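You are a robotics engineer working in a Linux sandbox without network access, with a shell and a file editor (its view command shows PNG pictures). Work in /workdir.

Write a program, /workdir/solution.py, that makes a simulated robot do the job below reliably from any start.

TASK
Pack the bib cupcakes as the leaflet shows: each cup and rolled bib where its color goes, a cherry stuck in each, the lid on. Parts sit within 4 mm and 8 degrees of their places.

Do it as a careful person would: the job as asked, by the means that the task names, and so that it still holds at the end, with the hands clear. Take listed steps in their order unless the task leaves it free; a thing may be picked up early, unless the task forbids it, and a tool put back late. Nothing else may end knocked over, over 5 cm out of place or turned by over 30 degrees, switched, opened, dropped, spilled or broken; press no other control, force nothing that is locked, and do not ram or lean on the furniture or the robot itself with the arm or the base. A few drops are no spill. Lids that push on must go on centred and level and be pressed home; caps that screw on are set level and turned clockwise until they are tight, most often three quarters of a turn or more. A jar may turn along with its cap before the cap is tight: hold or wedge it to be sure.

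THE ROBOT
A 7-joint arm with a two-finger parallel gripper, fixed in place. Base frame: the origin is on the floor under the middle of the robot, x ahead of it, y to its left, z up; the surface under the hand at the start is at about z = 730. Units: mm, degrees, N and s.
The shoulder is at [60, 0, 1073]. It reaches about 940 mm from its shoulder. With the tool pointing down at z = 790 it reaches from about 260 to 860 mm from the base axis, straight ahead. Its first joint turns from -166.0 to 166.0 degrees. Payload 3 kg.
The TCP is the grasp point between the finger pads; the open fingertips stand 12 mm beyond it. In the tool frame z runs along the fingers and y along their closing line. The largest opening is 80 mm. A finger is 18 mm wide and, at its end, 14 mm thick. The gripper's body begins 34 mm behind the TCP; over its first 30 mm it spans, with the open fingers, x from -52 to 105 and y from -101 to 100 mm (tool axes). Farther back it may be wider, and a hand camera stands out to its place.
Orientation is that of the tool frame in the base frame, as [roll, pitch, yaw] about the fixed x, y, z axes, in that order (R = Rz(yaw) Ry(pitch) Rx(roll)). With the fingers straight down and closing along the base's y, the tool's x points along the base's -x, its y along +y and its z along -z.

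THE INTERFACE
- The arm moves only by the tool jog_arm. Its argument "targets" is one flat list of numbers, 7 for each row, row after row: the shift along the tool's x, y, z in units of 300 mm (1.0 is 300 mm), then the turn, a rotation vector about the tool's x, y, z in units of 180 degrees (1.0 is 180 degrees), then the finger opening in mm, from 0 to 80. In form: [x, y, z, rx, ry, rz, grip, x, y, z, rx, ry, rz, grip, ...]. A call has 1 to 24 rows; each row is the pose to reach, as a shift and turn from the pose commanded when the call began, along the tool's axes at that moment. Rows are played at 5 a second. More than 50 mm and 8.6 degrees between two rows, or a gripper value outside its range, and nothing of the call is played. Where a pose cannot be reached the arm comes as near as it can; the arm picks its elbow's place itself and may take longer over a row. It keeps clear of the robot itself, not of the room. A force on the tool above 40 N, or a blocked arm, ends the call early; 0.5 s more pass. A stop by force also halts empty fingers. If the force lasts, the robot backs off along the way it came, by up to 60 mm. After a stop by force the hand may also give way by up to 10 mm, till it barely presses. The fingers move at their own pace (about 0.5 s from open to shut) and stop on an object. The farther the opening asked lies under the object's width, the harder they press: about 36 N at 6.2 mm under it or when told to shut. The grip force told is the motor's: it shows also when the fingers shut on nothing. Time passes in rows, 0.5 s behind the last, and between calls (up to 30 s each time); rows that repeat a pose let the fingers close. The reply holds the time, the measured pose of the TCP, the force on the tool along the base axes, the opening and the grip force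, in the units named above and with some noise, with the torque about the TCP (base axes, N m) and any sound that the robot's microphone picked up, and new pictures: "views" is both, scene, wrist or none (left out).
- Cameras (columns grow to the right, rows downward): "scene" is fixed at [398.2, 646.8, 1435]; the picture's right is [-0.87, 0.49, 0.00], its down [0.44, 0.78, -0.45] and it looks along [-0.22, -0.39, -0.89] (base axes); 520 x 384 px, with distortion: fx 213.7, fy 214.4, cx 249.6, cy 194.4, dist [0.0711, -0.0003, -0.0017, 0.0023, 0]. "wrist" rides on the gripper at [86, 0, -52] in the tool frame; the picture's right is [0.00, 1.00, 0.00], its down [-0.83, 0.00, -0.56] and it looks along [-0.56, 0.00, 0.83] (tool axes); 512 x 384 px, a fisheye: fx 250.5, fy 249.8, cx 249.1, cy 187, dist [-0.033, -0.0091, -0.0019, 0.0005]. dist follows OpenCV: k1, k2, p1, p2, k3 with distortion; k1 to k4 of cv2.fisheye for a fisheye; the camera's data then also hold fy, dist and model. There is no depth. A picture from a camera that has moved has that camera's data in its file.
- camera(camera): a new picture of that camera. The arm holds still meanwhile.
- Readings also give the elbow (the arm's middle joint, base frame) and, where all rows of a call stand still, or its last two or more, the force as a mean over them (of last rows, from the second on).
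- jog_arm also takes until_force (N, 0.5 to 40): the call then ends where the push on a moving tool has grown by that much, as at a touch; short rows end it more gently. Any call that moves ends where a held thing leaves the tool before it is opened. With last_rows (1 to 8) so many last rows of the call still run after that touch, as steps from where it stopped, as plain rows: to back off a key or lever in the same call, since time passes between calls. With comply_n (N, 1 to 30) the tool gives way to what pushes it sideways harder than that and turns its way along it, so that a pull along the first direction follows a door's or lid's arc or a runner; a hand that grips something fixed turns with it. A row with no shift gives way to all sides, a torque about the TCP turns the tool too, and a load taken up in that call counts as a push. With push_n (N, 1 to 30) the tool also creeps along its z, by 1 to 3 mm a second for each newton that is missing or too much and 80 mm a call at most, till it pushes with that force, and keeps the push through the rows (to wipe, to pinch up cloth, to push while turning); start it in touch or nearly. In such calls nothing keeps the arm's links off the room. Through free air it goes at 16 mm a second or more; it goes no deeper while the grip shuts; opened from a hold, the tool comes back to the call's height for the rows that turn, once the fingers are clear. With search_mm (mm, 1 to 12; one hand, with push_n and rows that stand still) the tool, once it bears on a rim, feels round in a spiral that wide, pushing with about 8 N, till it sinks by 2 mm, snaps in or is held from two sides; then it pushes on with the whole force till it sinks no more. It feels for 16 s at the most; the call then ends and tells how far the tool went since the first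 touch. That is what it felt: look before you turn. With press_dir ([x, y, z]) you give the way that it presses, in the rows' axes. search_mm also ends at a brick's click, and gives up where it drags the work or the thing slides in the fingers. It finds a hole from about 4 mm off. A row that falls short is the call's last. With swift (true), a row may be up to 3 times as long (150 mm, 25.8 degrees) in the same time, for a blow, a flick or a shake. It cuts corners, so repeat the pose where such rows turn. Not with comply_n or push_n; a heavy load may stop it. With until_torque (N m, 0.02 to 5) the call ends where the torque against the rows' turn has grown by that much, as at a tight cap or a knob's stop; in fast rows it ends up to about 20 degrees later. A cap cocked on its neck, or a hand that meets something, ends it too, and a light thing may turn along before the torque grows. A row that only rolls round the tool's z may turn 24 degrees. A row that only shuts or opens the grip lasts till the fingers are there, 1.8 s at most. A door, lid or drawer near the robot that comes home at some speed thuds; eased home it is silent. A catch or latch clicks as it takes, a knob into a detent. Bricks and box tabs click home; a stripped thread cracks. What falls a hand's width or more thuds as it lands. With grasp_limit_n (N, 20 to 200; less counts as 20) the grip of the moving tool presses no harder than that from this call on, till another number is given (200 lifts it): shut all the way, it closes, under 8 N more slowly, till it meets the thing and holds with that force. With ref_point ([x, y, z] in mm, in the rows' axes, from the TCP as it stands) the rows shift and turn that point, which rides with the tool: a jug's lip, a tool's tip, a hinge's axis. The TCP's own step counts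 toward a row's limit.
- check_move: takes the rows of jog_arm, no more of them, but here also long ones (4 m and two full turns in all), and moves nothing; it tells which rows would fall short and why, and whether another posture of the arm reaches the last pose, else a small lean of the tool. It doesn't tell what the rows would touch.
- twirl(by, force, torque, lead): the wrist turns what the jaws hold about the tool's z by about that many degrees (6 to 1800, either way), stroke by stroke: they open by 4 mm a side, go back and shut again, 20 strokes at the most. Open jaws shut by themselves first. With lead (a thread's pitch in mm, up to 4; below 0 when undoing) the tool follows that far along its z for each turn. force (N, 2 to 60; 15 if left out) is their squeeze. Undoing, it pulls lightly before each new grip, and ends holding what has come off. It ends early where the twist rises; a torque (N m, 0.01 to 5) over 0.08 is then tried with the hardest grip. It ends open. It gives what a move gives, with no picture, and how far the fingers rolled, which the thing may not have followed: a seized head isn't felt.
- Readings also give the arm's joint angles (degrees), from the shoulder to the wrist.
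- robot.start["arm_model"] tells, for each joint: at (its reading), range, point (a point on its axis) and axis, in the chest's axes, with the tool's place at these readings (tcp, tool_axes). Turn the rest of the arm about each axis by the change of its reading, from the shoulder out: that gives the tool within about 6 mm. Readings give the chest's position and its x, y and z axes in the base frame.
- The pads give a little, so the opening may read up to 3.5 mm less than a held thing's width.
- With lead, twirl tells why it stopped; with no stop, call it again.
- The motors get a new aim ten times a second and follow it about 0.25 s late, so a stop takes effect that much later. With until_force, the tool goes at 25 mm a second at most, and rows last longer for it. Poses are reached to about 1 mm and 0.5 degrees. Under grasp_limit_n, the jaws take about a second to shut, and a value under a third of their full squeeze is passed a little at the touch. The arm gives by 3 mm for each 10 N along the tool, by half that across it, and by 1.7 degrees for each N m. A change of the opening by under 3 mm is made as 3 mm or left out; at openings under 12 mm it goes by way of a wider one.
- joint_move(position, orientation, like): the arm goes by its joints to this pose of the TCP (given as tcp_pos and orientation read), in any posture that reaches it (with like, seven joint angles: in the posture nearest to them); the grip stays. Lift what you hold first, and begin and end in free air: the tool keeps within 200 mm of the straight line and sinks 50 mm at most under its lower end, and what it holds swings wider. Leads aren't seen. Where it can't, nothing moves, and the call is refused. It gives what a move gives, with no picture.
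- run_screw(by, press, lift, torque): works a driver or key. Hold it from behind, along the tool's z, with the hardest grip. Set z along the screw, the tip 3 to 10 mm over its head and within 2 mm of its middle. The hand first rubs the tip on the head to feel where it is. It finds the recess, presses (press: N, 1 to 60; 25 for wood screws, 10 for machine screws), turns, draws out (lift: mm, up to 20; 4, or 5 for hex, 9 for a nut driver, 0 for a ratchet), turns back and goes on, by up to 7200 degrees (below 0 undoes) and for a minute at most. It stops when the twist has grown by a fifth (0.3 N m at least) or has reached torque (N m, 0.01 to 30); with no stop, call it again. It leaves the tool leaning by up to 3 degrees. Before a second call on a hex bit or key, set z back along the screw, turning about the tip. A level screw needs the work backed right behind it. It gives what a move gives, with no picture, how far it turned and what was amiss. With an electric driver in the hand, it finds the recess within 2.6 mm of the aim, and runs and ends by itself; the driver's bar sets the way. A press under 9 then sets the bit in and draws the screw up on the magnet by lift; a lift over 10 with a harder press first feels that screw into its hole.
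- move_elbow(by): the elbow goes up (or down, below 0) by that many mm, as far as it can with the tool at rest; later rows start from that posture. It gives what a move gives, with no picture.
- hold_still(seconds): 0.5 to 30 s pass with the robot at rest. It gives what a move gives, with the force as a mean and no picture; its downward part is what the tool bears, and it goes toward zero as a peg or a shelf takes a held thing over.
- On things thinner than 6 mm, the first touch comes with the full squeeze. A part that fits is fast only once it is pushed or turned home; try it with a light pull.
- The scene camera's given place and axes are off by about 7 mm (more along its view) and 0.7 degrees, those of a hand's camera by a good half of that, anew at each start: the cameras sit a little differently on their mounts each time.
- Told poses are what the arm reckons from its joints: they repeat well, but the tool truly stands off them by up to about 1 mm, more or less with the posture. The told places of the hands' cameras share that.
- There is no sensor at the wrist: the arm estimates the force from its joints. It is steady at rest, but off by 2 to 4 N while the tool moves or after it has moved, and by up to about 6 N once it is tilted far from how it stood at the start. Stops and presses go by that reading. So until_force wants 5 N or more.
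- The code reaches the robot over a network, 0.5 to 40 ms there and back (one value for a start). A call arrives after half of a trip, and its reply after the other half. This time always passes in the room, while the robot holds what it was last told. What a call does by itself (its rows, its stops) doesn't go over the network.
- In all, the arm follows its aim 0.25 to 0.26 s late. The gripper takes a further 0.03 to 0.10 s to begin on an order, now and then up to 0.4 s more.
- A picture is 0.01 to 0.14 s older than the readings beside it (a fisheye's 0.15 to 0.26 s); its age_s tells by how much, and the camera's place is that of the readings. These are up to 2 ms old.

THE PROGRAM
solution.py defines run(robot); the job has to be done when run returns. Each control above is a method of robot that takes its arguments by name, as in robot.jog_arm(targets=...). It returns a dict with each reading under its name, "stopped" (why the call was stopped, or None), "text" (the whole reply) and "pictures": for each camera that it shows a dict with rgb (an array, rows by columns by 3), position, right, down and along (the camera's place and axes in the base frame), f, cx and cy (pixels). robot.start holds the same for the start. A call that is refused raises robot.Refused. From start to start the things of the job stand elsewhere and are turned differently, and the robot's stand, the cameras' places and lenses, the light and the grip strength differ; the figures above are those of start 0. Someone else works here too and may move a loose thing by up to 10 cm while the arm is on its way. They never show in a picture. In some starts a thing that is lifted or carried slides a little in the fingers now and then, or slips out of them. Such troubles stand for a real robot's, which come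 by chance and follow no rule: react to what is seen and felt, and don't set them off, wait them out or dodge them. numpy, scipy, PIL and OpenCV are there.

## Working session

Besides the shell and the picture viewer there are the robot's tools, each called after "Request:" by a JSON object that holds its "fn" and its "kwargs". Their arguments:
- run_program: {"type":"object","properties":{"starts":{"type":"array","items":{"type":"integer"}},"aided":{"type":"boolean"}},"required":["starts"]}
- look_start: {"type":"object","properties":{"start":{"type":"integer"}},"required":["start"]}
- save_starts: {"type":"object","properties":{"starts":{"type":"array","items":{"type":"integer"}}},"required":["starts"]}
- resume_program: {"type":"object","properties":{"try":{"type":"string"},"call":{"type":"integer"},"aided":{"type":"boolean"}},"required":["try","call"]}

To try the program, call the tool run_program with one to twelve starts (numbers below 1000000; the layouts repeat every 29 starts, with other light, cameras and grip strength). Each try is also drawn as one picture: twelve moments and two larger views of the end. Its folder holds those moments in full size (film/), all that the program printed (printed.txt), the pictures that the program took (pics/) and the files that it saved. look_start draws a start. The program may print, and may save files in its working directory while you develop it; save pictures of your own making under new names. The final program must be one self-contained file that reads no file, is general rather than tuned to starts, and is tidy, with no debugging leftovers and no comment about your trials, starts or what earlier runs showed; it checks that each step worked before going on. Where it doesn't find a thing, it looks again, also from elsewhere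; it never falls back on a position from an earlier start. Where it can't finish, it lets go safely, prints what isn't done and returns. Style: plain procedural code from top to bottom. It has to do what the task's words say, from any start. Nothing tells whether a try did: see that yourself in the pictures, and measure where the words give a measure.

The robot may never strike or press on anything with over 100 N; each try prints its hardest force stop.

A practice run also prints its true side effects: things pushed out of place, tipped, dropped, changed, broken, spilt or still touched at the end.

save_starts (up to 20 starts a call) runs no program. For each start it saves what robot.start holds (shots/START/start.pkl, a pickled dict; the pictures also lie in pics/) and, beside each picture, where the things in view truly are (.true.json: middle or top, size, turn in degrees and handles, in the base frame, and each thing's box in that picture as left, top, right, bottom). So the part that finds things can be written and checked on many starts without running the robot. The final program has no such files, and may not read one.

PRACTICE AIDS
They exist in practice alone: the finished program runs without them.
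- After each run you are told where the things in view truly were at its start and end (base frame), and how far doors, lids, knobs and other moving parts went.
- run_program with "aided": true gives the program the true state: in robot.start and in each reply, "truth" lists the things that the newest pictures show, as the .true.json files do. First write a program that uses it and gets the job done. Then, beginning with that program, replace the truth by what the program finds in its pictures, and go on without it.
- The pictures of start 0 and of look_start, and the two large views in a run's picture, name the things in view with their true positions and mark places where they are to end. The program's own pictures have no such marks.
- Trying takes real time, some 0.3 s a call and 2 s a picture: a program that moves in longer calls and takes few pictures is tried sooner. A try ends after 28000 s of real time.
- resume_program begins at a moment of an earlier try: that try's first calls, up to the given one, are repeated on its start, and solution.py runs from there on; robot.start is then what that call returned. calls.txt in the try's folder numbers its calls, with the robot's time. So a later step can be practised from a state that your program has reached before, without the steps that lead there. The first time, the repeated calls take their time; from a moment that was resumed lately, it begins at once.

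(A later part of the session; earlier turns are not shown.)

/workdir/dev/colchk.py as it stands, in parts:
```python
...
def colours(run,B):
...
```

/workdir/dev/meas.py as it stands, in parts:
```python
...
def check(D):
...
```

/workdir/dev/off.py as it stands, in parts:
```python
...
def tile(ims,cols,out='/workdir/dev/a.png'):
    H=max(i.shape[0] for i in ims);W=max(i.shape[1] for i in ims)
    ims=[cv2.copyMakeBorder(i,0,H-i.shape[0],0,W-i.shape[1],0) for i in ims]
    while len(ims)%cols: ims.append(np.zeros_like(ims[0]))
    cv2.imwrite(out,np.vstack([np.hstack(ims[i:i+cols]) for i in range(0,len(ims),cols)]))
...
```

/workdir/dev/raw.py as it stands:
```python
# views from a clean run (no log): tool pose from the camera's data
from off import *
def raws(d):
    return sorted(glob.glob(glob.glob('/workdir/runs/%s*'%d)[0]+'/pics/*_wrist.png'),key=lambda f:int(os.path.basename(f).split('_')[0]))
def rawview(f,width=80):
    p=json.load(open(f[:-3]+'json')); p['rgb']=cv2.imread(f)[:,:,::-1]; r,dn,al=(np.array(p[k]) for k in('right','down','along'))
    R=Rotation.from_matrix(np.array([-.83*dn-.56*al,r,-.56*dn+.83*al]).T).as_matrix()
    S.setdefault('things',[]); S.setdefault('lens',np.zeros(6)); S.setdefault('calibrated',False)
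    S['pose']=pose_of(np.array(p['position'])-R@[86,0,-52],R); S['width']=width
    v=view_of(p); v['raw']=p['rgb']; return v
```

```bash
cd /workdir/dev; cat > m45.py <<'E'
from meas import check
D={
292:((377,544,170),(377,544,-10),(376,544,-10),(344,591,424,578,330,512,409,497),(408,496,329,511,423,577,344,592),(408,497,343,592,424,576,329,512)),
293:((332,527,40),(332,527,-140),(333,527,-50),(275,532,327,470,337,585,389,523),(274,532,337,584,326,470,389,523),(327,469,274,531,389,522,337,585)),
294:((343,573,-105),(343,573,-105),(342,574,-105),(293,546,314,623,371,523,392,601),(391,602,370,522,314,622,291,547),(291,547,313,622,392,602,371,521)),
295:((368,552,107),(368,552,-73),(368,551,-73),(395,602,419,525,318,578,341,501),(340,500,317,577,418,524,395,601),(417,524,318,576,396,602,341,500)),
296:((282,506,133),(282,507,-46),(282,506,-46),(284,564,224,508,339,506,280,449),(279,450,224,507,338,507,282,564),(224,508,283,564,279,449,338,506)),
297:((595,177,-99),(595,177,-99),(595,177,-99),(641,212,628,131,561,225,548,143),(640,212,626,131,561,226,547,143),(640,212,548,143,561,227,626,130)),
298:((409,425,-146),(409,425,34),(409,425,-56),(466,414,421,481,397,369,352,436),(465,414,397,369,419,482,351,436),(351,436,419,481,465,413,397,370)),
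299:((402,569,66),(403,569,66),(402,569,-24),(455,589,423,515,381,622,349,547),(348,547,381,622,424,514,455,588),(424,514,382,622,349,547,455,587)),
300:((307,570,149),(307,571,-31),(307,570,-31),(321,515,251,558,363,584,293,627),(320,515,251,558,362,585,292,626),(320,514,362,586,292,627,251,558)),
301:((625,107,-71),(625,107,-71),(625,108,-71),(650,160,677,84,573,132,599,57),(649,161,678,85,573,132,598,58),(572,132,597,58,649,162,677,85)),
302:((378,548,-46),(378,548,-45),(379,548,45),(378,492,320,550,437,549,379,606),(379,607,436,549,319,551,378,491),(319,550,378,490,378,607,436,550)),
303:((484,450,-94),(485,450,86),(485,450,-4),(528,487,448,494,523,406,441,412),(528,485,522,405,446,494,440,412),(441,412,523,404,446,493,528,486)),
}
check(D)
from colchk import *
colours('045',{k:v[0] for k,v in D.items()})
ims=[cv2.imread(raws('045_start%d'%n)[-1]) for n in D]
tile(ims,4)
E
python3 m45.py; ls ../runs | tail -14; ls ../runs/045_start301; cat ../runs/045_start301/printed.txt
```

```text
292 insert 0.0/0 deg lid 1.0/0 deg cups 1.2(4) bibs 2.1(4) cherries 1.9(4)
293 insert 0.0/0 deg lid 1.0/0 deg cups 1.0(4) bibs 1.0(4) cherries 1.4(4)
294 insert 0.0/0 deg lid 1.4/0 deg cups 1.7(4) bibs 3.6(4) cherries 3.6(4)
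295 insert 0.0/0 deg lid 1.0/0 deg cups 1.1(4) bibs 1.9(4) cherries 2.9(4)
296 insert 1.0/1 deg lid 0.0/1 deg cups 2.0(4) bibs 3.2(4) cherries 2.4(4)
297 insert 0.0/0 deg lid 0.0/0 deg cups 1.7(4) bibs 2.7(4) cherries 3.7(4)
298 insert 0.0/0 deg lid 0.0/0 deg cups 1.1(4) bibs 1.8(4) cherries 1.8(4)
299 insert 1.0/0 deg lid 0.0/0 deg cups 1.5(4) bibs 2.1(4) cherries 2.6(4)
300 insert 1.0/0 deg lid 0.0/0 deg cups 1.9(4) bibs 1.9(4) cherries 2.2(4)
301 insert 0.0/0 deg lid 1.0/0 deg cups 2.2(4) bibs 3.5(4) cherries 3.8(4)
302 insert 0.0/1 deg lid 1.0/1 deg cups 2.6(4) bibs 2.6(4) cherries 3.1(4)
303 insert 1.0/0 deg lid 1.0/0 deg cups 1.8(4) bibs 2.7(4) cherries 3.1(4)
292 {'bibs': ['green', 'blue', 'pink', 'yellow'], 'cups': ['brown', 'white', 'white', 'brown']} OK
293 {'bibs': ['green', 'blue', 'pink', 'yellow'], 'cups': ['brown', 'white', 'white', 'brown']} OK
294 {'bibs': ['green', 'blue', 'pink', 'yellow'], 'cups': ['brown', 'white', 'white', 'brown']} OK
295 {'bibs': ['green', 'blue', 'pink', 'yellow'], 'cups': ['brown', 'white', 'white', 'brown']} OK
296 {'bibs': ['green', 'blue', 'pink', 'yellow'], 'cups': ['brown', 'white', 'white', 'brown']} OK
297 {'bibs': ['green', 'blue', 'pink', 'yellow'], 'cups': ['brown', 'white', 'white', 'brown']} OK
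298 {'bibs': ['green', 'blue', 'pink', 'yellow'], 'cups': ['brown', 'white', 'white', 'brown']} OK
299 {'bibs': ['green', 'blue', 'pink', 'yellow'], 'cups': ['brown', 'white', 'white', 'brown']} OK
300 {'bibs': ['green', 'blue', 'pink', 'yellow'], 'cups': ['brown', 'white', 'white', 'brown']} OK
301 {'bibs': ['green', 'blue', 'pink', 'yellow'], 'cups': ['brown', 'white', 'white', 'brown']} OK
302 {'bibs': ['green', 'blue', 'pink', 'yellow'], 'cups': ['brown', 'white', 'white', 'brown']} OK
303 {'bibs': ['green', 'blue', 'pink', 'yellow'], 'cups': ['brown', 'white', 'white', 'brown']} OK
044_start290
044_start291
045_start292
045_start293
045_start294
045_start295
045_start296
045_start297
045_start298
045_start299
045_start300
045_start301
045_start302
045_start303
calls.txt
film
film.png
pics
printed.txt
solution.py
Trouble: the white cup is not where it was.
The box is packed.
```

View /workdir/dev/a.png

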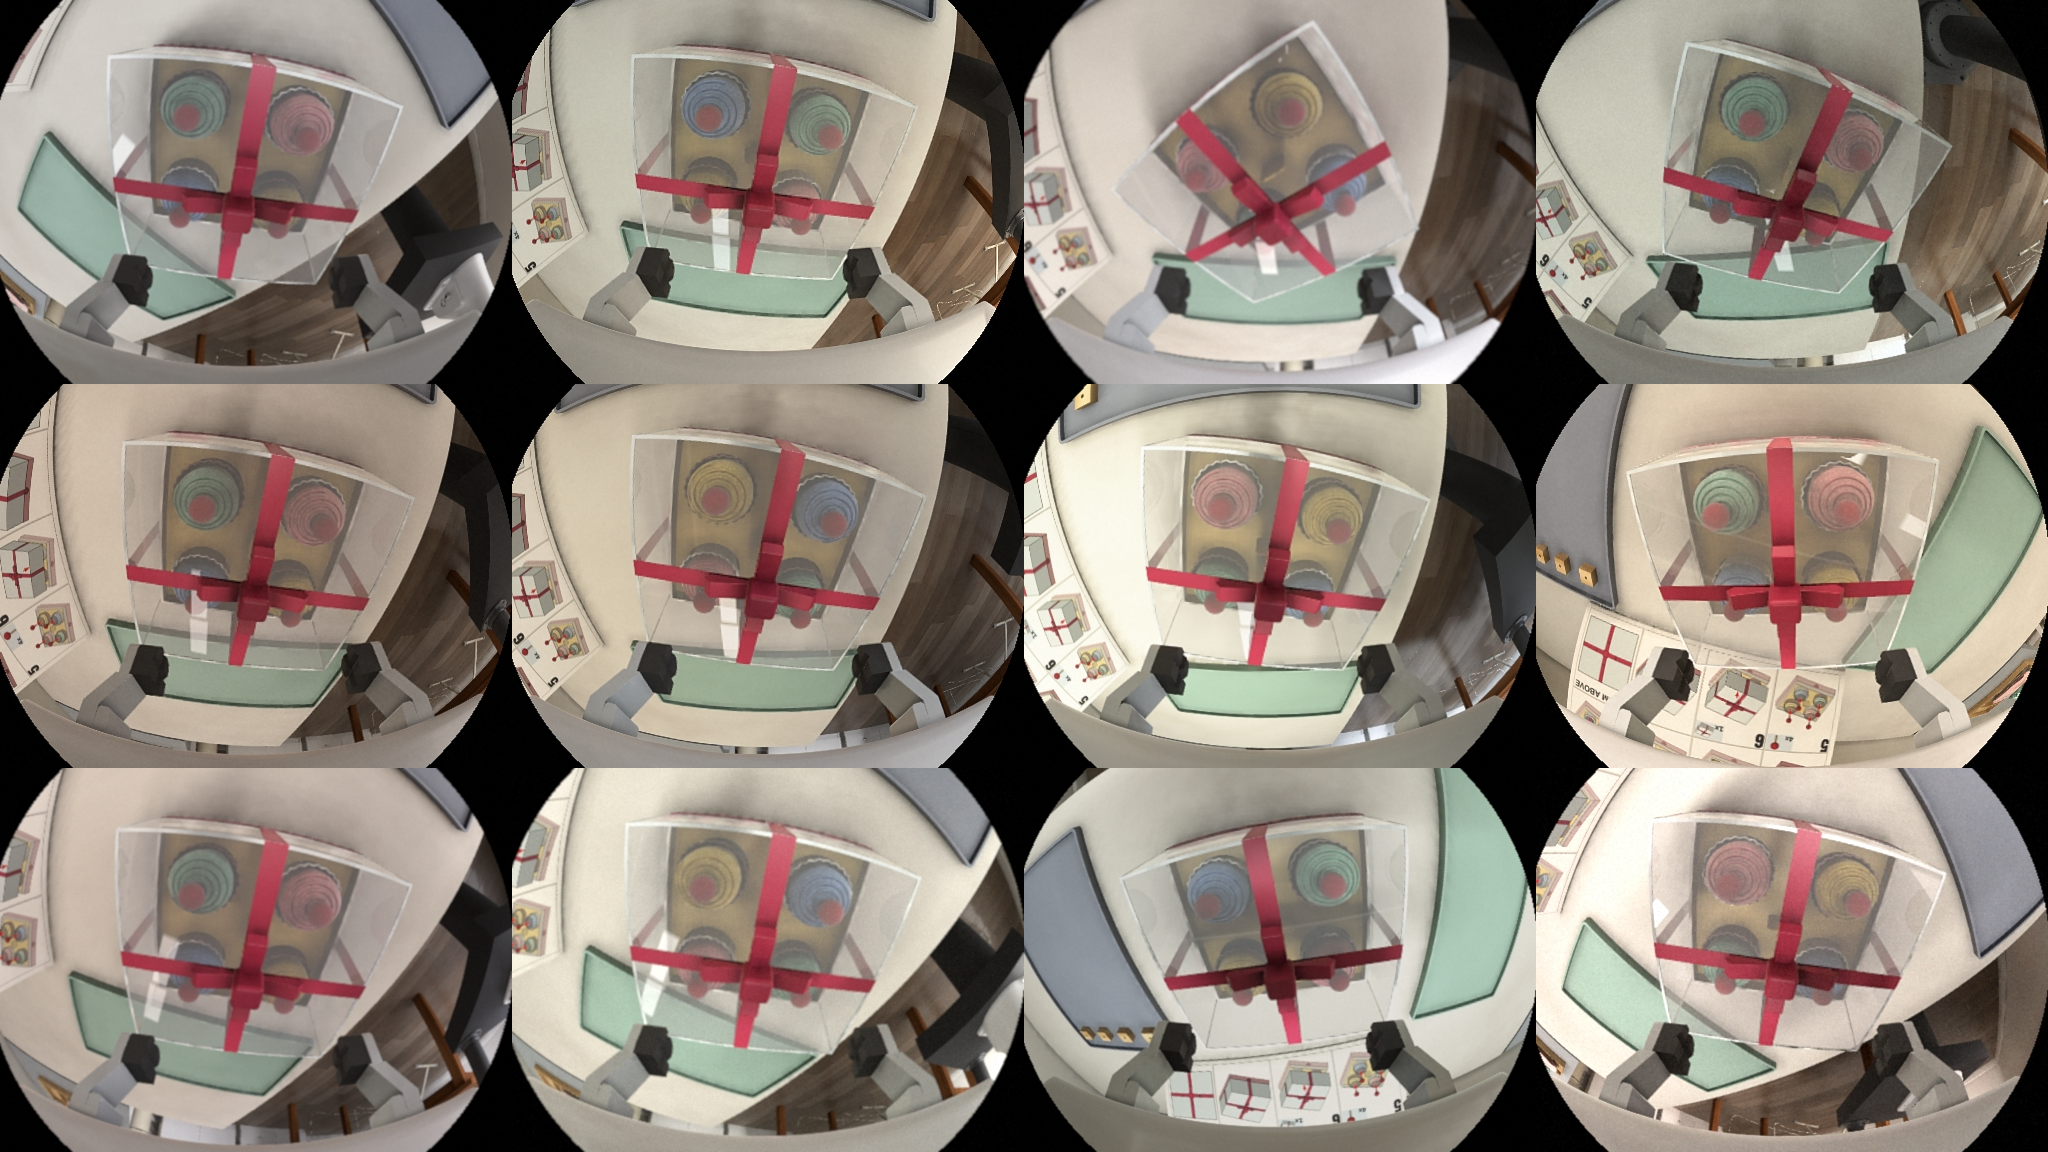

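```bash
cd /workdir; wc -l src/*.py; cat src/a_head.py src/b_move.py
```

```text
  153 src/a_head.py
  250 src/b_move.py
  370 src/c_see.py
  464 src/d_find.py
  670 src/e_job.py
 1907 total
"""Pack the bib cupcakes: insert, four cups, four rolled bibs, four cherries, lid.

Units are mm, degrees and N. A tool pose is [x, y, z, heading, tilt, roll]. A thing is a dict with its
kind, its colour, its place p and its axes R. The place is the middle of its foot (of the ball, for a cherry).
"""
import collections
import functools
import itertools
import time

import cv2
import numpy as np
from scipy.spatial.transform import Rotation

# The leaflet's plan, seen from the heart on the box: place in the box (x right, y back), cup, bib.
PLAN = [((-40.5, -40.5), "brown", "green"), ((40.5, -40.5), "white", "blue"),
        ((-40.5, 40.5), "white", "pink"), ((40.5, 40.5), "brown", "yellow")]
TASKS = [("insert", None, (0, 0))] + [("cup", cup, place) for place, cup, _ in PLAN] \
    + [("bib", bib, place) for place, _, bib in PLAN] + [("cherry", "red", place) for place, _, _ in PLAN] \
    + [("lid", None, (0, 0))]

TABLE = 730.0
TRAY_FLOOR = TABLE + 5
BOX_FLOOR = 4.0         # heights above the foot of the box
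BOX_SHOULDER = 22.0
BOX_TOP = 36.0
PLATE = 20.0            # top of the insert's plate above its foot
BALL = 8.8              # radius of a cherry
STICK = 34.3            # from the middle of the ball to the tip of the stick
TIPS = 12.3             # from the TCP to the ends of the fingers
CAMERA = (86, 0, -52)   # about where the hand's camera rides, in the tool frame
HOLDERS = [(x, 135.5) for x in (-87, -29, 29, 87)]      # the cherries' blocks on the tray
ROUND = ("cup", "bib", "cherry")
MIDDLE = {"insert": 24, "lid": 48, "cup": 19, "bib": 28, "cherry": 0}       # above the thing's place

UP = np.array([0.0, 0.0, 1.0])
FLIP = np.diag([-1.0, 1.0, -1.0])

S = {}                  # what the program knows at the moment


class Trouble(Exception):
    """A step did not work out."""


# ---------------------------------------------------------------- geometry

def turn(vector):
    return Rotation.from_rotvec(vector, degrees=True).as_matrix()


def rz(angle):
    c, s = np.cos(np.radians(angle)), np.sin(np.radians(angle))
    return np.array([[c, -s, 0], [s, c, 0], [0, 0, 1]])


def way(angle):
    return rz(angle)[:, 0]


def bearing(v):
    return np.degrees(np.arctan2(v[1], v[0]))


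def wrap(angle, period=360):
    return (angle + period / 2) % period - period / 2


def size(v):
    return np.linalg.norm(v, axis=-1)


def unit(v):
    return v / (size(v)[..., None] + 1e-12)


def between(a, b):
    return np.degrees(np.arccos(np.clip(unit(a) @ unit(b), -1, 1)))


def align(a, b):
    """The shortest turn that takes direction a to direction b."""
    axis = np.cross(a, b)
    return turn(between(a, b) * (unit(axis) if size(axis) > 1e-9 else way(bearing(a) + 90)))


def grid(*values):
    return np.array(list(itertools.product(*values)), float)


def make(kind, p, R=np.eye(3), colour=None):
    return {"kind": kind, "colour": colour, "p": np.array(p, float), "R": np.array(R, float)}


def world(thing, points):
    return np.asarray(points, float) @ thing["R"].T + thing["p"]


def local(thing, points):
    return (np.asarray(points, float) - thing["p"]) @ thing["R"]


def middle_of(thing):
    return world(thing, UP * MIDDLE.get(thing["kind"], 0))


def lean(thing):
    return between(thing["R"][:, 2], UP)


def yaw(thing):
    return bearing(thing["R"][:, 0])


def name(thing):
    return " ".join(filter(None, [thing["colour"] if thing["kind"] in ("cup", "bib") else None, thing["kind"]]))


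def axes(pose):
    """The tool's axes. The camera trails the heading; a positive tilt points the fingers along it."""
    return rz(pose[3]) @ turn([pose[5], -pose[4], 0]) @ FLIP


def pose_of(p, R, near=None):
    """The pose of a tool frame, with the heading wound to where the last joint has room."""
    near = bearing(p) + 45 if near is None else near
    q = Rotation.from_matrix(R @ FLIP).as_quat()
    heading = near + wrap(2 * np.degrees(np.arctan2(q[2], q[3])) - near)
    swing = Rotation.from_matrix(rz(-heading) @ R @ FLIP).as_rotvec(degrees=True)
    return np.r_[p, heading, -swing[1], swing[0]]


def aimed(p, heading, tilt=0.0, roll=0.0):
    return pose_of(p, axes([0, 0, 0, heading, tilt, roll]))


def shifted(pose, by):
    return pose + np.r_[by, 0, 0, 0]


def tool_at(pose):
    return make("tool", pose[:3], axes(pose))


def inside(frame, thing):
    """A copy of a thing in the frame of another."""
    return dict(thing, p=local(frame, thing["p"]), R=frame["R"].T @ thing["R"])


def outside(frame, thing):
    """A copy in the base frame of a thing that is given in the frame of another."""
    return dict(thing, p=world(frame, thing["p"]), R=frame["R"] @ thing["R"])


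# ---------------------------------------------------------------- the arm and the room it needs

# Least room to the joints' limits, least bend of the elbow and of the wrist: from easy postures to tight ones.
EASE = [(5, 34, 14), (4, 31, 4), (3, 28, -20)]


def arm(joints):
    """Place, axes and Jacobian of the tool at these joint angles."""
    model = S["arm"]
    R, shift, lines, points = np.eye(3), np.zeros(3), [], []
    for axis, cross, point, angle in zip(model["axis"], model["cross"], model["point"],
                                         np.radians(joints - model["at"])):
        lines.append(R @ axis)
        points.append(R @ point + shift)
        r = np.eye(3) + np.sin(angle) * cross + (1 - np.cos(angle)) * cross @ cross
        shift, R = shift + R @ (point - r @ point), R @ r
    p, lines = R @ model["tcp"] + shift, np.array(lines)
    return p, R @ model["tool"], np.vstack([np.cross(lines, p - np.array(points)).T, 200 * lines.T])


def posture(joints):
    low, high = S["arm"]["range"].T
    return np.array([np.minimum(joints - low, high - joints).min(), joints[3], joints[5]])


def follow(joints, poses, ease):
    """The joint angles after following the poses; None if the arm gets tighter on the way than ease allows."""
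    least = np.minimum(ease, posture(joints) - 3)
    for pose in poses:
        goal = axes(pose)
        for _ in range(6):
            p, R, J = arm(joints)
            miss = np.r_[pose[:3] - p, 200 * Rotation.from_matrix(goal @ R.T).as_rotvec()]
            if size(miss) < 1:
                break
            joints = joints + np.degrees(J.T @ np.linalg.solve(J @ J.T + 25 * np.eye(6), miss))
        if size(miss) >= 1 or (posture(joints) < least).any():
            return None
    return joints if (posture(joints) >= ease).all() else None


@functools.lru_cache
def hand_points(opening):
    """Points on the hand in the tool frame, a margin round each, and which of them are on the fingers."""
    body = [grid([-20, 0, 20], range(-100, 101, 10), [-34]), grid([-30, 30], range(-100, 101, 25), [-64, -100]),
            grid([-52, -36], [-21, 0, 21], [-37, -75])]
    body += [grid([x], [-18, 0, 18], [z]) for x, z in ((100, -42), (110, -56), (115, -72), (86, -48), (72, -55), (45, -62))]
    fingers = []
    for z, inner, outer in (TIPS, 0, 14.2), (8, 0, 14.2), (3, 0, 14.2), (-6, 0, 15), (-20, 4, 26), (-30, 8, 34):
        y = opening / 2 + np.linspace(inner, outer, 4)
        fingers.append(grid([-9, -3, 3, 9], np.r_[y, -y], [z]))
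    body, fingers = np.vstack(body), np.vstack(fingers)
    margin = np.r_[np.zeros(len(fingers)), np.full(len(body), 3), 60, 65, 80]
    return np.vstack([fingers, body, grid([0], [0], [-120, -170, -220])]), margin, margin == 0


def frame_of(half_x, half_y, thick, height):
    return [((s * (half_x - thick / 2), 0, height / 2), (thick / 2, half_y, height / 2)) for s in (-1, 1)] + \
           [((0, s * (half_y - thick / 2), height / 2), (half_x, thick / 2, height / 2)) for s in (-1, 1)]


# The solids of each kind: middle and half sizes of a block, or middle, radius and half height of a cylinder.
SOLIDS = {
    "box": frame_of(84.5, 84.5, 6.1, BOX_SHOULDER) + frame_of(81, 81, 2.6, BOX_TOP),
    "insert": [((0, 0, 10), (77.2, 77.2, 10)), ((0, 0, 34), (12, 1, 14))],
    "lid": [((0, 0, 39), (84.5, 84.5, 39)), ((0, 0, 87), (8, 8, 9)), ((0, 0, 82), (33, 7, 4)),
            ((0, 0, 82), (7, 33, 4))],
    "cup": [((0, 0, 28.5), (27.5, 9.5)), ((0, 0, 9.5), (24.5, 9.5))],
    "bib": [((0, 0, 23), (24, 23)), ((0, 0, 48.5), (20, 3)), ((0, 0, 53), (13, 1.5)), ((0, 0, 54), (6, 1.7))],
    "cherry": [((0, 0, 0), (BALL, BALL)), ((0, 0, -STICK / 2), (2, STICK / 2))],
    "tray": [((x, y, 12.5), (11.5, 11.5, 7.5)) for x, y in HOLDERS] + frame_of(130, 185, 5, 13),
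    "leaflet": [((0, 155, -40), (213, 160, 43))],
}


def distance(thing, points):
    """Distance of each point from a thing; below 0 inside it."""
    points, nearest = local(thing, points), np.inf
    for middle, half in SOLIDS[thing["kind"]]:
        d = points - middle
        if len(half) == 2:
            d = np.stack([size(d[..., :2]), d[..., 2]], -1)
        d = abs(d) - half
        nearest = np.minimum(nearest, size(np.maximum(d, 0)) + np.minimum(d.max(-1), 0))
    return nearest


@functools.lru_cache
def corners(kind):
    """Points spread over the outside of a kind of thing, in its own frame."""
    points = []
    for middle, half in SOLIDS[kind]:
        if len(half) == 2:
            points += [middle + way(a) * half[0] + UP * z for a in range(0, 360, 30) for z in (-half[1], half[1])]
        else:
            points += list(middle + grid(*(np.linspace(-1, 1, 2 + int(h / 10)) for h in half[:2]), [-1, 1]) * half)
    return np.array(points)


def shell(thing):
    return world(thing, corners(thing["kind"]))


def clearance(poses, opening, skip=None, load=None):
    """The least room, up to 30 mm, that the hand has at these poses, with a load given in the tool frame."""
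    points, margin, fingers = hand_points(opening)
    if load is not None:
        extra = shell(load)
        points = np.vstack([points, extra])
        margin, fingers = np.pad(margin, (0, len(extra))), np.pad(fingers, (0, len(extra)))
    points = np.vstack([points @ axes(pose).T + pose[:3] for pose in poses])
    margin, fingers = np.tile(margin, len(poses)), np.tile(fingers, len(poses))
    room = min(30, (points[:, 2] - margin - TRAY_FLOOR)[~fingers].min())
    for thing in S["things"]:
        low, high = shell(thing).min(0), shell(thing).max(0)
        near = (abs(points - (low + high) / 2) - (high - low) / 2).max(1) < room + margin + 1
        if thing is not skip and near.any():
            room = min(room, (distance(thing, points[near]) - margin[near]).min())
    return room


def steps(start, stops, length=45.0):
    """Rows of poses from the start through the stops."""
    rows = []
    for stop in stops:
        d = stop - start
        count = int(np.ceil(max(size(d[:3]) / length, (abs(d[3]) + size(d[4:])) / 8, 1e-3)))
        rows += [start + d * (i + 1) / count for i in range(count)]
        start = stop
    return rows


def route(start, joints, goal, opening, load, ease, then=()):
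    """Stops of a free way to the goal, and the joint angles at the end of the poses that follow it; or None."""
    need = min(12, clearance([start], opening, load=load) - 1, clearance([goal], opening, load=load) - 1)
    for rise in 0, 40, 110:
        top = max(start[2], goal[2]) + rise
        up, over = (np.r_[pose[:2], top, pose[3:]] for pose in (start, goal))
        middle = (up + over) / 2 * [1, 1, 1, 1, 0, 0]
        reach = np.clip(min(size(up[:2]), size(over[:2])), 480, 620)
        near = [np.r_[unit(pose[:2]) * reach, pose[2:4], 0, 0] for pose in (up, over)]
        for stops in [up, over, goal], [up, middle, over, goal], [up, *near, over, goal]:
            end = follow(joints, steps(start, stops + list(then)), ease)
            if end is not None and clearance(steps(start, stops, 20), opening, load=load) >= need:
                return stops, end
    return None


def from_easy(poses, ease):
    """The joint angles after following the poses from an easy posture; None if they are out of reach."""
    home = aimed(way(bearing(poses[0])) * 560 + UP * 950, poses[0][3])
    joints = np.array([bearing(home), 5, 0, 125, 0, 45, bearing(home) - home[3]], float)
    return follow(joints, steps(home, poses, 90), ease)


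def within_reach(poses, ease):
    return from_easy(poses, ease) is not None


# ---------------------------------------------------------------- moving

def note(reply):
    """Take over the readings of a reply."""
    R = Rotation.from_euler("xyz", reply["orientation"], degrees=True).as_matrix()
    S["joints"] = np.array(reply["joint angles"], float)
    near = S["pose"][3] if "pose" in S else S["joints"][0] + S["joints"][2] - S["joints"][6]
    S["pose"] = pose_of(np.array(reply["tcp_pos"], float), R, near)
    S["width"], S["squeeze"] = reply["gripper_width"], reply["grasp_force"]
    return reply


def play(stops, length=45.0, **options):
    """Move through the stops. Returns why the arm stopped early, or None."""
    rows = steps(S["pose"], stops, length)
    while rows:
        part, rows = rows[:23], rows[23:]
        p, R, targets = S["pose"][:3], axes(S["pose"]), []
        for pose in part + part[-1:]:
            twist = Rotation.from_matrix(R.T @ axes(pose)).as_rotvec() / np.pi
            targets += [*(R.T @ (pose[:3] - p) / 300), *twist, S["opening"]]
        reply = S["robot"].jog_arm(targets=[float(t) for t in targets], **options)
        S["pose"] = part[-1] if not reply["stopped"] else min(part, key=lambda r: size(r[:3] - reply["tcp_pos"]))
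        if note(reply)["stopped"]:
            return reply["stopped"]
        rows = steps(S["pose"], rows, length)
    return None


def set_grip(opening, **options):
    S["opening"] = float(opening)
    note(S["robot"].jog_arm(targets=[0, 0, 0, 0, 0, 0, S["opening"]] * 3, **options))


def move(stops):
    """Move through free air."""
    why = play(stops, 45 if S["load"] is None else 30)
    if why:
        raise Trouble("the arm stopped: %s" % why)


def feel_to(goal, short=2.5):
    """Move slowly to a pose until something is in the way. Returns whether the hand came within a distance of it.

    The felt force wavers, so a stop counts only if a second go gets no farther.
    """
    left, last = size(goal[:3] - S["pose"][:3]), np.inf
    while left > short and last - left > 2.5:
        play([goal], max(2, left / 21), until_force=6)
        left, last = size(goal[:3] - S["pose"][:3]), left
    return left <= short


def square_up():
    """High over the table, bring the arm back into its plane, from which it drifts as the hand turns."""
    pose = S["pose"]
    if abs(S["joints"][2]) > 15 and S["load"] is None and pose[2] > TABLE + 190:
        joints = from_easy([pose], EASE[1])
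        if joints is not None:
            orientation = Rotation.from_matrix(axes(pose)).as_euler("xyz", degrees=True)
            note(S["robot"].joint_move(position=pose[:3].tolist(), orientation=orientation.tolist(), like=joints.tolist()))


def over_work(p):
    """Whether a place is over or near the part of the table that the job takes up. Farther out there may be a wall."""
    return S["area"] is None or cv2.pointPolygonTest(S["area"], (float(p[0]), float(p[1])), True) > -110


def travel(goals, then=()):
    """Go to the first of the goals to which there is a free way, and from which the given poses can follow."""
    span = S["opening"] if S["load"] is None else S["width"]
    for ease in EASE:
        for goal in goals:
            if over_work(goal) and clearance([goal], span, load=S["load"]) > 2 and within_reach([goal, *then], ease):
                found = route(S["pose"], S["joints"], goal, span, S["load"], ease, then)
                if found:
                    move(found[0])
                    return True
    return False


def begin(robot):
    model, chest = robot.start["arm_model"], np.array(robot.start["chest position"])
    S.clear()
    S.update(robot=robot, things=[], load=None, opening=80.0, lens=np.zeros(6), calibrated=False, front=False,
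             lost={}, blocked=[], area=None, home=None, failures=collections.Counter())
    S["arm"] = {"at": np.array(model["at"]), "range": np.array(model["range"]), "axis": np.array(model["axis"]),
                "cross": [np.cross(np.eye(3), axis) for axis in model["axis"]],
                "point": model["point"] + chest, "tcp": model["tcp"] + chest, "tool": np.array(model["tool_axes"]).T}
    note(robot.start)
```

```bash
cd /workdir; sed -n 1,340p src/e_job.py
```

```text
# ---------------------------------------------------------------- taking and setting down

# For each kind: tilts of the hand and openings to take it with, grip force, widths that show it is held, how far it
# may sit off along and about the tool's axes, opening that lets it go, how far over its seat it is looked at, how far
# it may be left to sink by itself, and the step between the turns in which it may sit.
HANDLING = {
    "insert": {"tilts": [0, -10, -20, 10], "openings": [34], "force": 30, "widths": (0.3, 4.5),
               "play": (3, 0.5, 3, 1, 4, 1), "release": 20, "hover": 42, "drop": 0, "step": 180},
    "cup": {"tilts": [0, -8, -16, 8, 16], "openings": [20, 15], "force": 24, "widths": (0.6, 8),
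            "play": (1, 0.5, 2, 1, 3, 0.5), "release": 13, "hover": 42, "drop": 2, "step": 15},
    "bib": {"tilts": [0, -8, -16, 8, 16], "openings": [68, 58], "force": 24, "widths": (38, 50),
            "play": (1, 0.3, 2, 0.5, 3, 0.01), "release": 55, "hover": 44, "drop": 7, "step": 15},
    "cherry": {"tilts": [0, -15, 15, -30, 27, 38], "openings": [34, 26, 23], "force": 20, "widths": (13, 19),
               "play": (0.7, 0.5, 1.5, 3, 3, 3), "release": 28, "hover": 38, "drop": 7, "step": 15},
    "lid": {"tilts": [0, 8, 14, 20, 25, 30, -10], "openings": [40], "force": 200, "widths": (14, 20),
            "play": (2, 0.5, 2, 1, 3, 1), "release": 34, "hover": 82, "drop": 0, "step": 90},
}
# Tilts of the hand for a thing that lies on its side: to set it upright, and only to lay it elsewhere.
RIGHTING = {"cup": [-48, -43, -53], "bib": [-41, -46, -36], "cherry": [-39, -45, -33, -51]}
SHIFTING = {"cup": [-26, -34, 24], "bib": [0, -12, 12, -24], "cherry": [0, -12, 12, -24, 24, -33]}
BACK = 62.0             # how far before a grip the hand stops to look
LIFT = 85.0


def lying(thing):
    return lean(thing) > 45


def in_block(thing):
    return thing["kind"] == "cherry" and not lying(thing) and size(blocks() - thing["p"]).min() < 8


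def perched(thing):
    """Whether a round thing rests on something else than the tray or the table."""
    return thing["p"][2] > rested(thing)["p"][2] + 6


def grips(thing, tilts):
    """Poses in which the hand can take a thing, each with a cost."""
    kind, options = thing["kind"], []
    if kind == "cherry" and lying(thing):
        for tilt, angle, back, aside, rise in itertools.product(tilts, (0, -12, 12, -24, 24, -44, 44), (0, 180), (0, -4, 4),
                                                                (1.6, 3.5, 5.5) if perched(thing) else (1.6,)):
            astride = tilt > 0 if back else tilt < 0        # the fingertips then stand on both sides of the stick
            if (not astride or abs(angle) < 30) and (abs(tilt) < 35 or not (back or aside)) and (abs(tilt) < 15 or rise < 4):
                heading = bearing(thing["R"][:, 2]) + angle + back
                low = TIPS * np.cos(np.radians(tilt)) + 9 * abs(np.sin(np.radians(tilt)))
                pose = aimed(thing["p"] + UP * (low + rise - BALL) + way(heading) * aside, heading, tilt)
                options.append((abs(tilt - tilts[0]) / 8 + abs(angle) / 12 + abs(aside) / 3 + rise / 2, pose))
        return options
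    turns = [(abs(tilt) / 10, heading, tilt) for tilt in tilts for heading in range(0, 360, HANDLING[kind]["step"])]
    heights, shorts = {"insert": (PLATE + 19, PLATE + 27), "bib": (45, 49.5), "cherry": (2,), "lid": (99.8,)}.get(kind), (0,)
    if kind in ROUND and lying(thing):
        thing = posed(thing, middle_of(thing), bearing(thing["R"][:, 2]), lean(thing))
        turns = [(number / 2 + abs(spin) / 6, heading + spin, tilt + sign * lean(thing)) for number, tilt in enumerate(tilts)
                 for heading, sign in ((0, 1), (180, -1)) for spin in (0, -11, 11)
                 if abs(tilt + sign * lean(thing)) < (60 if kind == "cup" else 120)]
        heights, shorts = (45, 49.5, 38), (0, 6)
    for cost, heading, tilt in turns:
        R = thing["R"] @ axes([0, 0, 0, heading, tilt, 0])
        if kind == "cup":
            for side in -1, 1:
                wall = world(thing, UP * 37.5 + side * 26 * way(heading + 90) - way(heading) * tilt / 10)
                options.append((cost, pose_of(wall, turn(-9.5 * side * thing["R"] @ way(heading)) @ R)))
        else:
            options += [(cost + 4 * (number > 0) + short / 8, pose_of(world(thing, UP * height) - short * R[:, 2], R))
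                        for number, height in enumerate(heights) for short in shorts]
    return options


def in_hand(thing, pose):
    """A thing in the frame of the tool; a round one is turned about its axis to face as the tool does."""
    load = inside(tool_at(pose), thing)
    if load["kind"] in ROUND:
        load["R"] = align(-UP, load["R"][:, 2]) @ FLIP
    return load


def seat_pose(load, goal):
    R = goal["R"] @ load["R"].T
    return pose_of(goal["p"] - R @ load["p"], R)


def tightness(room):
    return 0.3 * max(0, 10 - room)


def plan_drop(load, goals, start, joints, ease, least):
    """The number of the best of the goals that the arm can bring its load to; None if there is none."""
    how, options = HANDLING[load["kind"]], []
    for number, goal in enumerate(goals):
        seat = seat_pose(load, goal)
        room = clearance([shifted(seat, UP * how["drop"])], how["release"])
        if room > least:
            options.append((tightness(room) * 3 + abs(seat[3] - start[3]) / 200, number, seat))
    for _, number, seat in sorted(options, key=lambda option: option[0]):
        hover = shifted(seat, UP * how["hover"])
        if within_reach([hover, seat], ease) and route(start, joints, hover, how["widths"][1], load, ease, [seat]):
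            return number
    return None


def before(grip, back=BACK):
    return shifted(grip, -back * axes(grip)[:, 2])


def apart(one, two):
    """How unlike two poses are, in mm and degrees together."""
    return size(one[:3] - two[:3]) + abs(one - two)[3:].max()


def plan_grip(thing, tilts, goals, eases=EASE, least=1.0):
    """The best grip and opening from which the thing can be brought to one of the goals; None if there is none."""
    how, options = HANDLING[thing["kind"]], []
    for cost, grip in grips(thing, tilts):
        shut = clearance([grip], np.mean(how["widths"]), skip=thing)
        cost += abs(grip[3] - S["pose"][3]) / 100 + min(apart(before(grip), S["pose"]), 20) / 5
        cost += sum(max(0, 9 - apart(grip, blocked) / 4) for blocked in S["blocked"])
        for number, opening in enumerate(how["openings"]) if shut > least else []:
            room = clearance([before(grip, back) for back in (0, 4, 8, 13, 20, 30, 45, BACK)], opening, skip=thing)
            if room > least:
                options.append((cost + number + tightness(min(room, shut)) + 4 * (room < 2.5), grip, opening))
            if room > 7:
                break
    for ease in eases:
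        for _, grip, opening in sorted(options, key=lambda option: option[0]):
            lifted = shifted(grip, UP * LIFT)
            if within_reach([before(grip), grip, lifted], ease):
                found = route(S["pose"], S["joints"], before(grip), opening, None, ease, [grip, lifted])
                forget(thing)
                load = in_hand(thing, grip)
                works = found and (not goals or plan_drop(load, goals, lifted, found[1], ease, 2) is not None)
                S["things"].append(thing)
                if works:
                    return grip, opening
    return None


def check_near(thing, view):
    """Measure a thing again from close by, and make sure that its neighbours are where they were."""
    if thing["kind"] == "cherry":
        thing["p"] = search(dict(thing, R=np.eye(3)), [view], 12)[0]["p"]
    share = refit(thing, [view], 8)
    if share < 0.4 or (thing["kind"] in ROUND and share + (showing(thing, [view]) or 0) < 0.95):
        raise Trouble("the %s is not where it was" % name(thing))
    if thing["kind"] == "cherry" and follow_up(S["tray"], [view]) and in_block(thing):
        across = view["tool"]["R"][:, 1]        # gripped beside its hole, the stick would bind
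        off = blocks()[size(blocks() - thing["p"]).argmin()] - thing["p"]
        thing["p"] = thing["p"] + across * np.clip(off @ across, -1.5, 1.5)
    for other in S["things"]:
        if other["kind"] in ("cup", "bib") and not other.get("packed") and size(other["p"] - thing["p"]) < 170:
            seen = showing(other, [view])
            if seen is not None and seen < 0.25:
                raise Trouble("the %s has moved" % name(other))


def lifts_tray(cherry):
    """Draw a gripped cherry a little way out of its block, and see whether the block comes along."""
    first = look()
    pixels = project(first, cherry["p"] + grid(range(-24, 25, 2), range(-24, 25, 2), [-26]))
    play([shifted(S["pose"], UP * 10)], 2.5)
    one, two = (sample((shade(view, "wood") + shade(view, "brown")) * first["open"], pixels) for view in (first, look()))
    return np.minimum(one, two).sum() > 0.8 * np.maximum(one, two).sum()


def take(thing, tilts, goals):
    """Go to a thing, look at it once more, grip it and lift it."""
    how, looked = HANDLING[thing["kind"]], None
    for _ in range(5):
        found = plan_grip(thing, tilts, goals)
        if found is None:
            raise Trouble("no way to take the %s" % name(thing))
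        grip, S["opening"] = found
        if looked is not None and apart(before(grip), looked) < 10:
            break
        if not travel([before(grip)], [grip]):
            raise Trouble("no way to the %s" % name(thing))
        looked = S["pose"]
        check_near(thing, look())
    else:
        raise Trouble("the %s does not stay in its place" % name(thing))
    move([before(grip)])
    if not feel_to(grip, 6 if thing["kind"] == "lid" else 2.5):
        S["blocked"].append(grip)
        play([before(grip)])
        raise Trouble("the hand met something on its way to the %s" % name(thing))
    set_grip(0, grasp_limit_n=how["force"])
    if not how["widths"][0] < S["width"] < how["widths"][1]:
        S["blocked"].append(grip)
        set_grip(found[1])
        play([before(grip)])
        raise Trouble("the grip on the %s failed" % name(thing))
    load = in_hand(thing, S["pose"])
    centred = [0, 1] if thing["kind"] == "cup" else [1]
    load["p"][centred] = in_hand(thing, grip)["p"][centred]
    if in_block(thing) and lifts_tray(thing):
        play([grip], 2)
        set_grip(found[1])
        play([before(grip)])
        raise Trouble("the cherry binds in its block")
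    forget(thing)
    S["load"], S["taken"], S["blocked"] = load, grip, []
    play([shifted(S["pose"], UP * 16)], 4)
    check_grip()
    move([shifted(grip, UP * LIFT)])


def holding():
    low, high = HANDLING[S["load"]["kind"]]["widths"]
    return low < S["width"] < high and S["squeeze"] > 10


def check_grip():
    if not holding():
        raise Trouble("the %s has slipped out of the hand" % name(S["load"]))


def measure_load(jammed=False):
    """Look how the load sits in the hand. Returns the picture, for what it shows beside the load.

    One picture tells little about depth, so a round thing keeps its depth unless it has plainly slid or turned.
    """
    check_grip()
    view, load, kind = look(), S["load"], S["load"]["kind"]
    tool, spread = view["tool"], np.array(HANDLING[kind]["play"])
    best = outside(tool, load)
    least = fit(best, [view], spread * ([0.005, 1, 1, 1, 0.005, 1] if kind in ROUND else 1), 4, tool) + 0.18
    if least < 0.5 or (kind == "cherry" and (jammed or size(local(tool, best["p"]) - load["p"]) > 1.7)):
        best, least = outside(tool, load), 0.35
    for angle, x, z in itertools.product((0, -12, 12), (0, -4, 4), (0, 5)):
        if least > (0.85 if kind == "cherry" else 0.75):
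            break
        held = outside(tool, outside(make("slide", [x, 0, z], turn([0, angle, 0])), load))
        if kind == "cherry":
            fit(held, [view], spread * [1, 1, 1, 0.005, 0.005, 0.005], 6, tool)
            aim_stick(held, [view], fan(range(0, 13 + abs(angle), 2), 2) @ held["R"].T)
        share = fit(held, [view], spread, 4, tool)
        if share > least:
            best, least = held, share + 0.12
    S["load"] = in_hand(best, S["pose"])
    if kind != "lid":
        cover(view, shell(best))
    return view


def lower(seat, kind):
    """Lower the load to its seat, feeling for what is in the way. Returns whether it got there."""
    how = HANDLING[kind]
    move([shifted(seat, UP * how["hover"])])
    for _ in range(how["drop"]):
        if min(clearance([seat], opening) for opening in (S["width"], how["release"])) < 1.2:
            seat = shifted(seat, UP)
    beyond = {"insert": 3, "lid": 3, "cup": -1.3}.get(kind, 0)
    play([shifted(seat, -UP * beyond)], max(2, how["hover"] / 21), until_force=6)
    if S["pose"][2] < seat[2] + 3:
        return True
    check_grip()
    move([shifted(S["pose"], UP * 10)])
    return False


def check_box(kind, view):
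    """Measure the box again past the load. Returns whether it is where it was."""
    if kind != "lid":
        return track_box([view], 5)
    box = dict(S["box"])        # what shows through the lid is too vague to go by
    if refit(box, [view], 5) < 0.3 or size(box["p"] - S["box"]["p"]) > 5:
        raise Trouble("the box is not where it was")
    return True


def bring(task):
    """Carry the load over its place, look again at both and lower it until it sits."""
    kind, number, jams = task[0], None, 0
    for _ in range(5 if kind == "lid" else 8):
        check_grip()
        for ease in EASE:
            number = plan_drop(S["load"], goals_of(task), S["pose"], S["joints"], ease, 0.5) if number is None else number
        if number is None:
            raise Trouble("no way to set the %s down" % name(S["load"]))
        planned = seat_pose(S["load"], goals_of(task)[number])
        if not travel([shifted(planned, UP * HANDLING[kind]["hover"])], [planned]):
            raise Trouble("no way to carry the %s" % name(S["load"]))
        view = measure_load(jams > 0)
        if not check_box(kind, view) and (kind != "insert" or jams):
            find_box()
            number = None
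            continue
        if kind == "cup":
            follow_up(S["insert"], [view])
        seat = seat_pose(S["load"], goals_of(task)[number])
        if size(seat[:3] - planned[:3]) < 6:
            aside = way(seat[3] + (0, 0, 0, 180, 90, -90)[jams % 6]) * (jams > 1) * (2.2 if kind == "cherry" else 1.4)
            if lower(shifted(seat, aside), kind):
                return
            jams += 1
    raise Trouble("the %s does not go into its place" % name(S["load"]))


def let_go(place, task=None):
    """Open the fingers and draw the hand up. Returns the thing, which is entered at a place as packed or loose."""
    thing, S["load"] = dict(S["load"], p=place["p"], R=place["R"], packed=task), None
    S["things"].append(thing)
    if thing["kind"] not in ROUND:
        keep(thing)
    set_grip(max(HANDLING[thing["kind"]]["release"], S["width"] + 9))
    play([before(S["pose"], 14) if lying(thing) else shifted(S["pose"], UP * 16)], 4)
    move([shifted(S["pose"], UP * 35)])
    return thing


def set_down(seat):
    """Lower the load from above a pose until it rests, and let it go."""
    feel_to(shifted(seat, -UP))
    return let_go(outside(tool_at(S["pose"]), S["load"]))


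def put_back():
    """Set the load down where it was taken; if there is no way there, where it is."""
    seat = S["taken"]
    if not travel([shifted(seat, UP * up) for up in (40, 70)], [seat]):
        seat = shifted(S["pose"], UP * (TABLE - shell(outside(tool_at(S["pose"]), S["load"]))[:, 2].min()))
    lose(set_down(seat))


# ---------------------------------------------------------------- things that lie on their side

def room_at(points, skip):
    return np.min([distance(thing, points) for thing in S["things"] if thing is not skip], 0)


def righting_room(thing):
    """The room that the hand has to take a lying thing so as to set it upright."""
    _, grip = min(grips(thing, RIGHTING[thing["kind"]][:1]), key=lambda option: option[0])
    return clearance([grip], HANDLING[thing["kind"]]["openings"][0])


def lay_out(thing):
```

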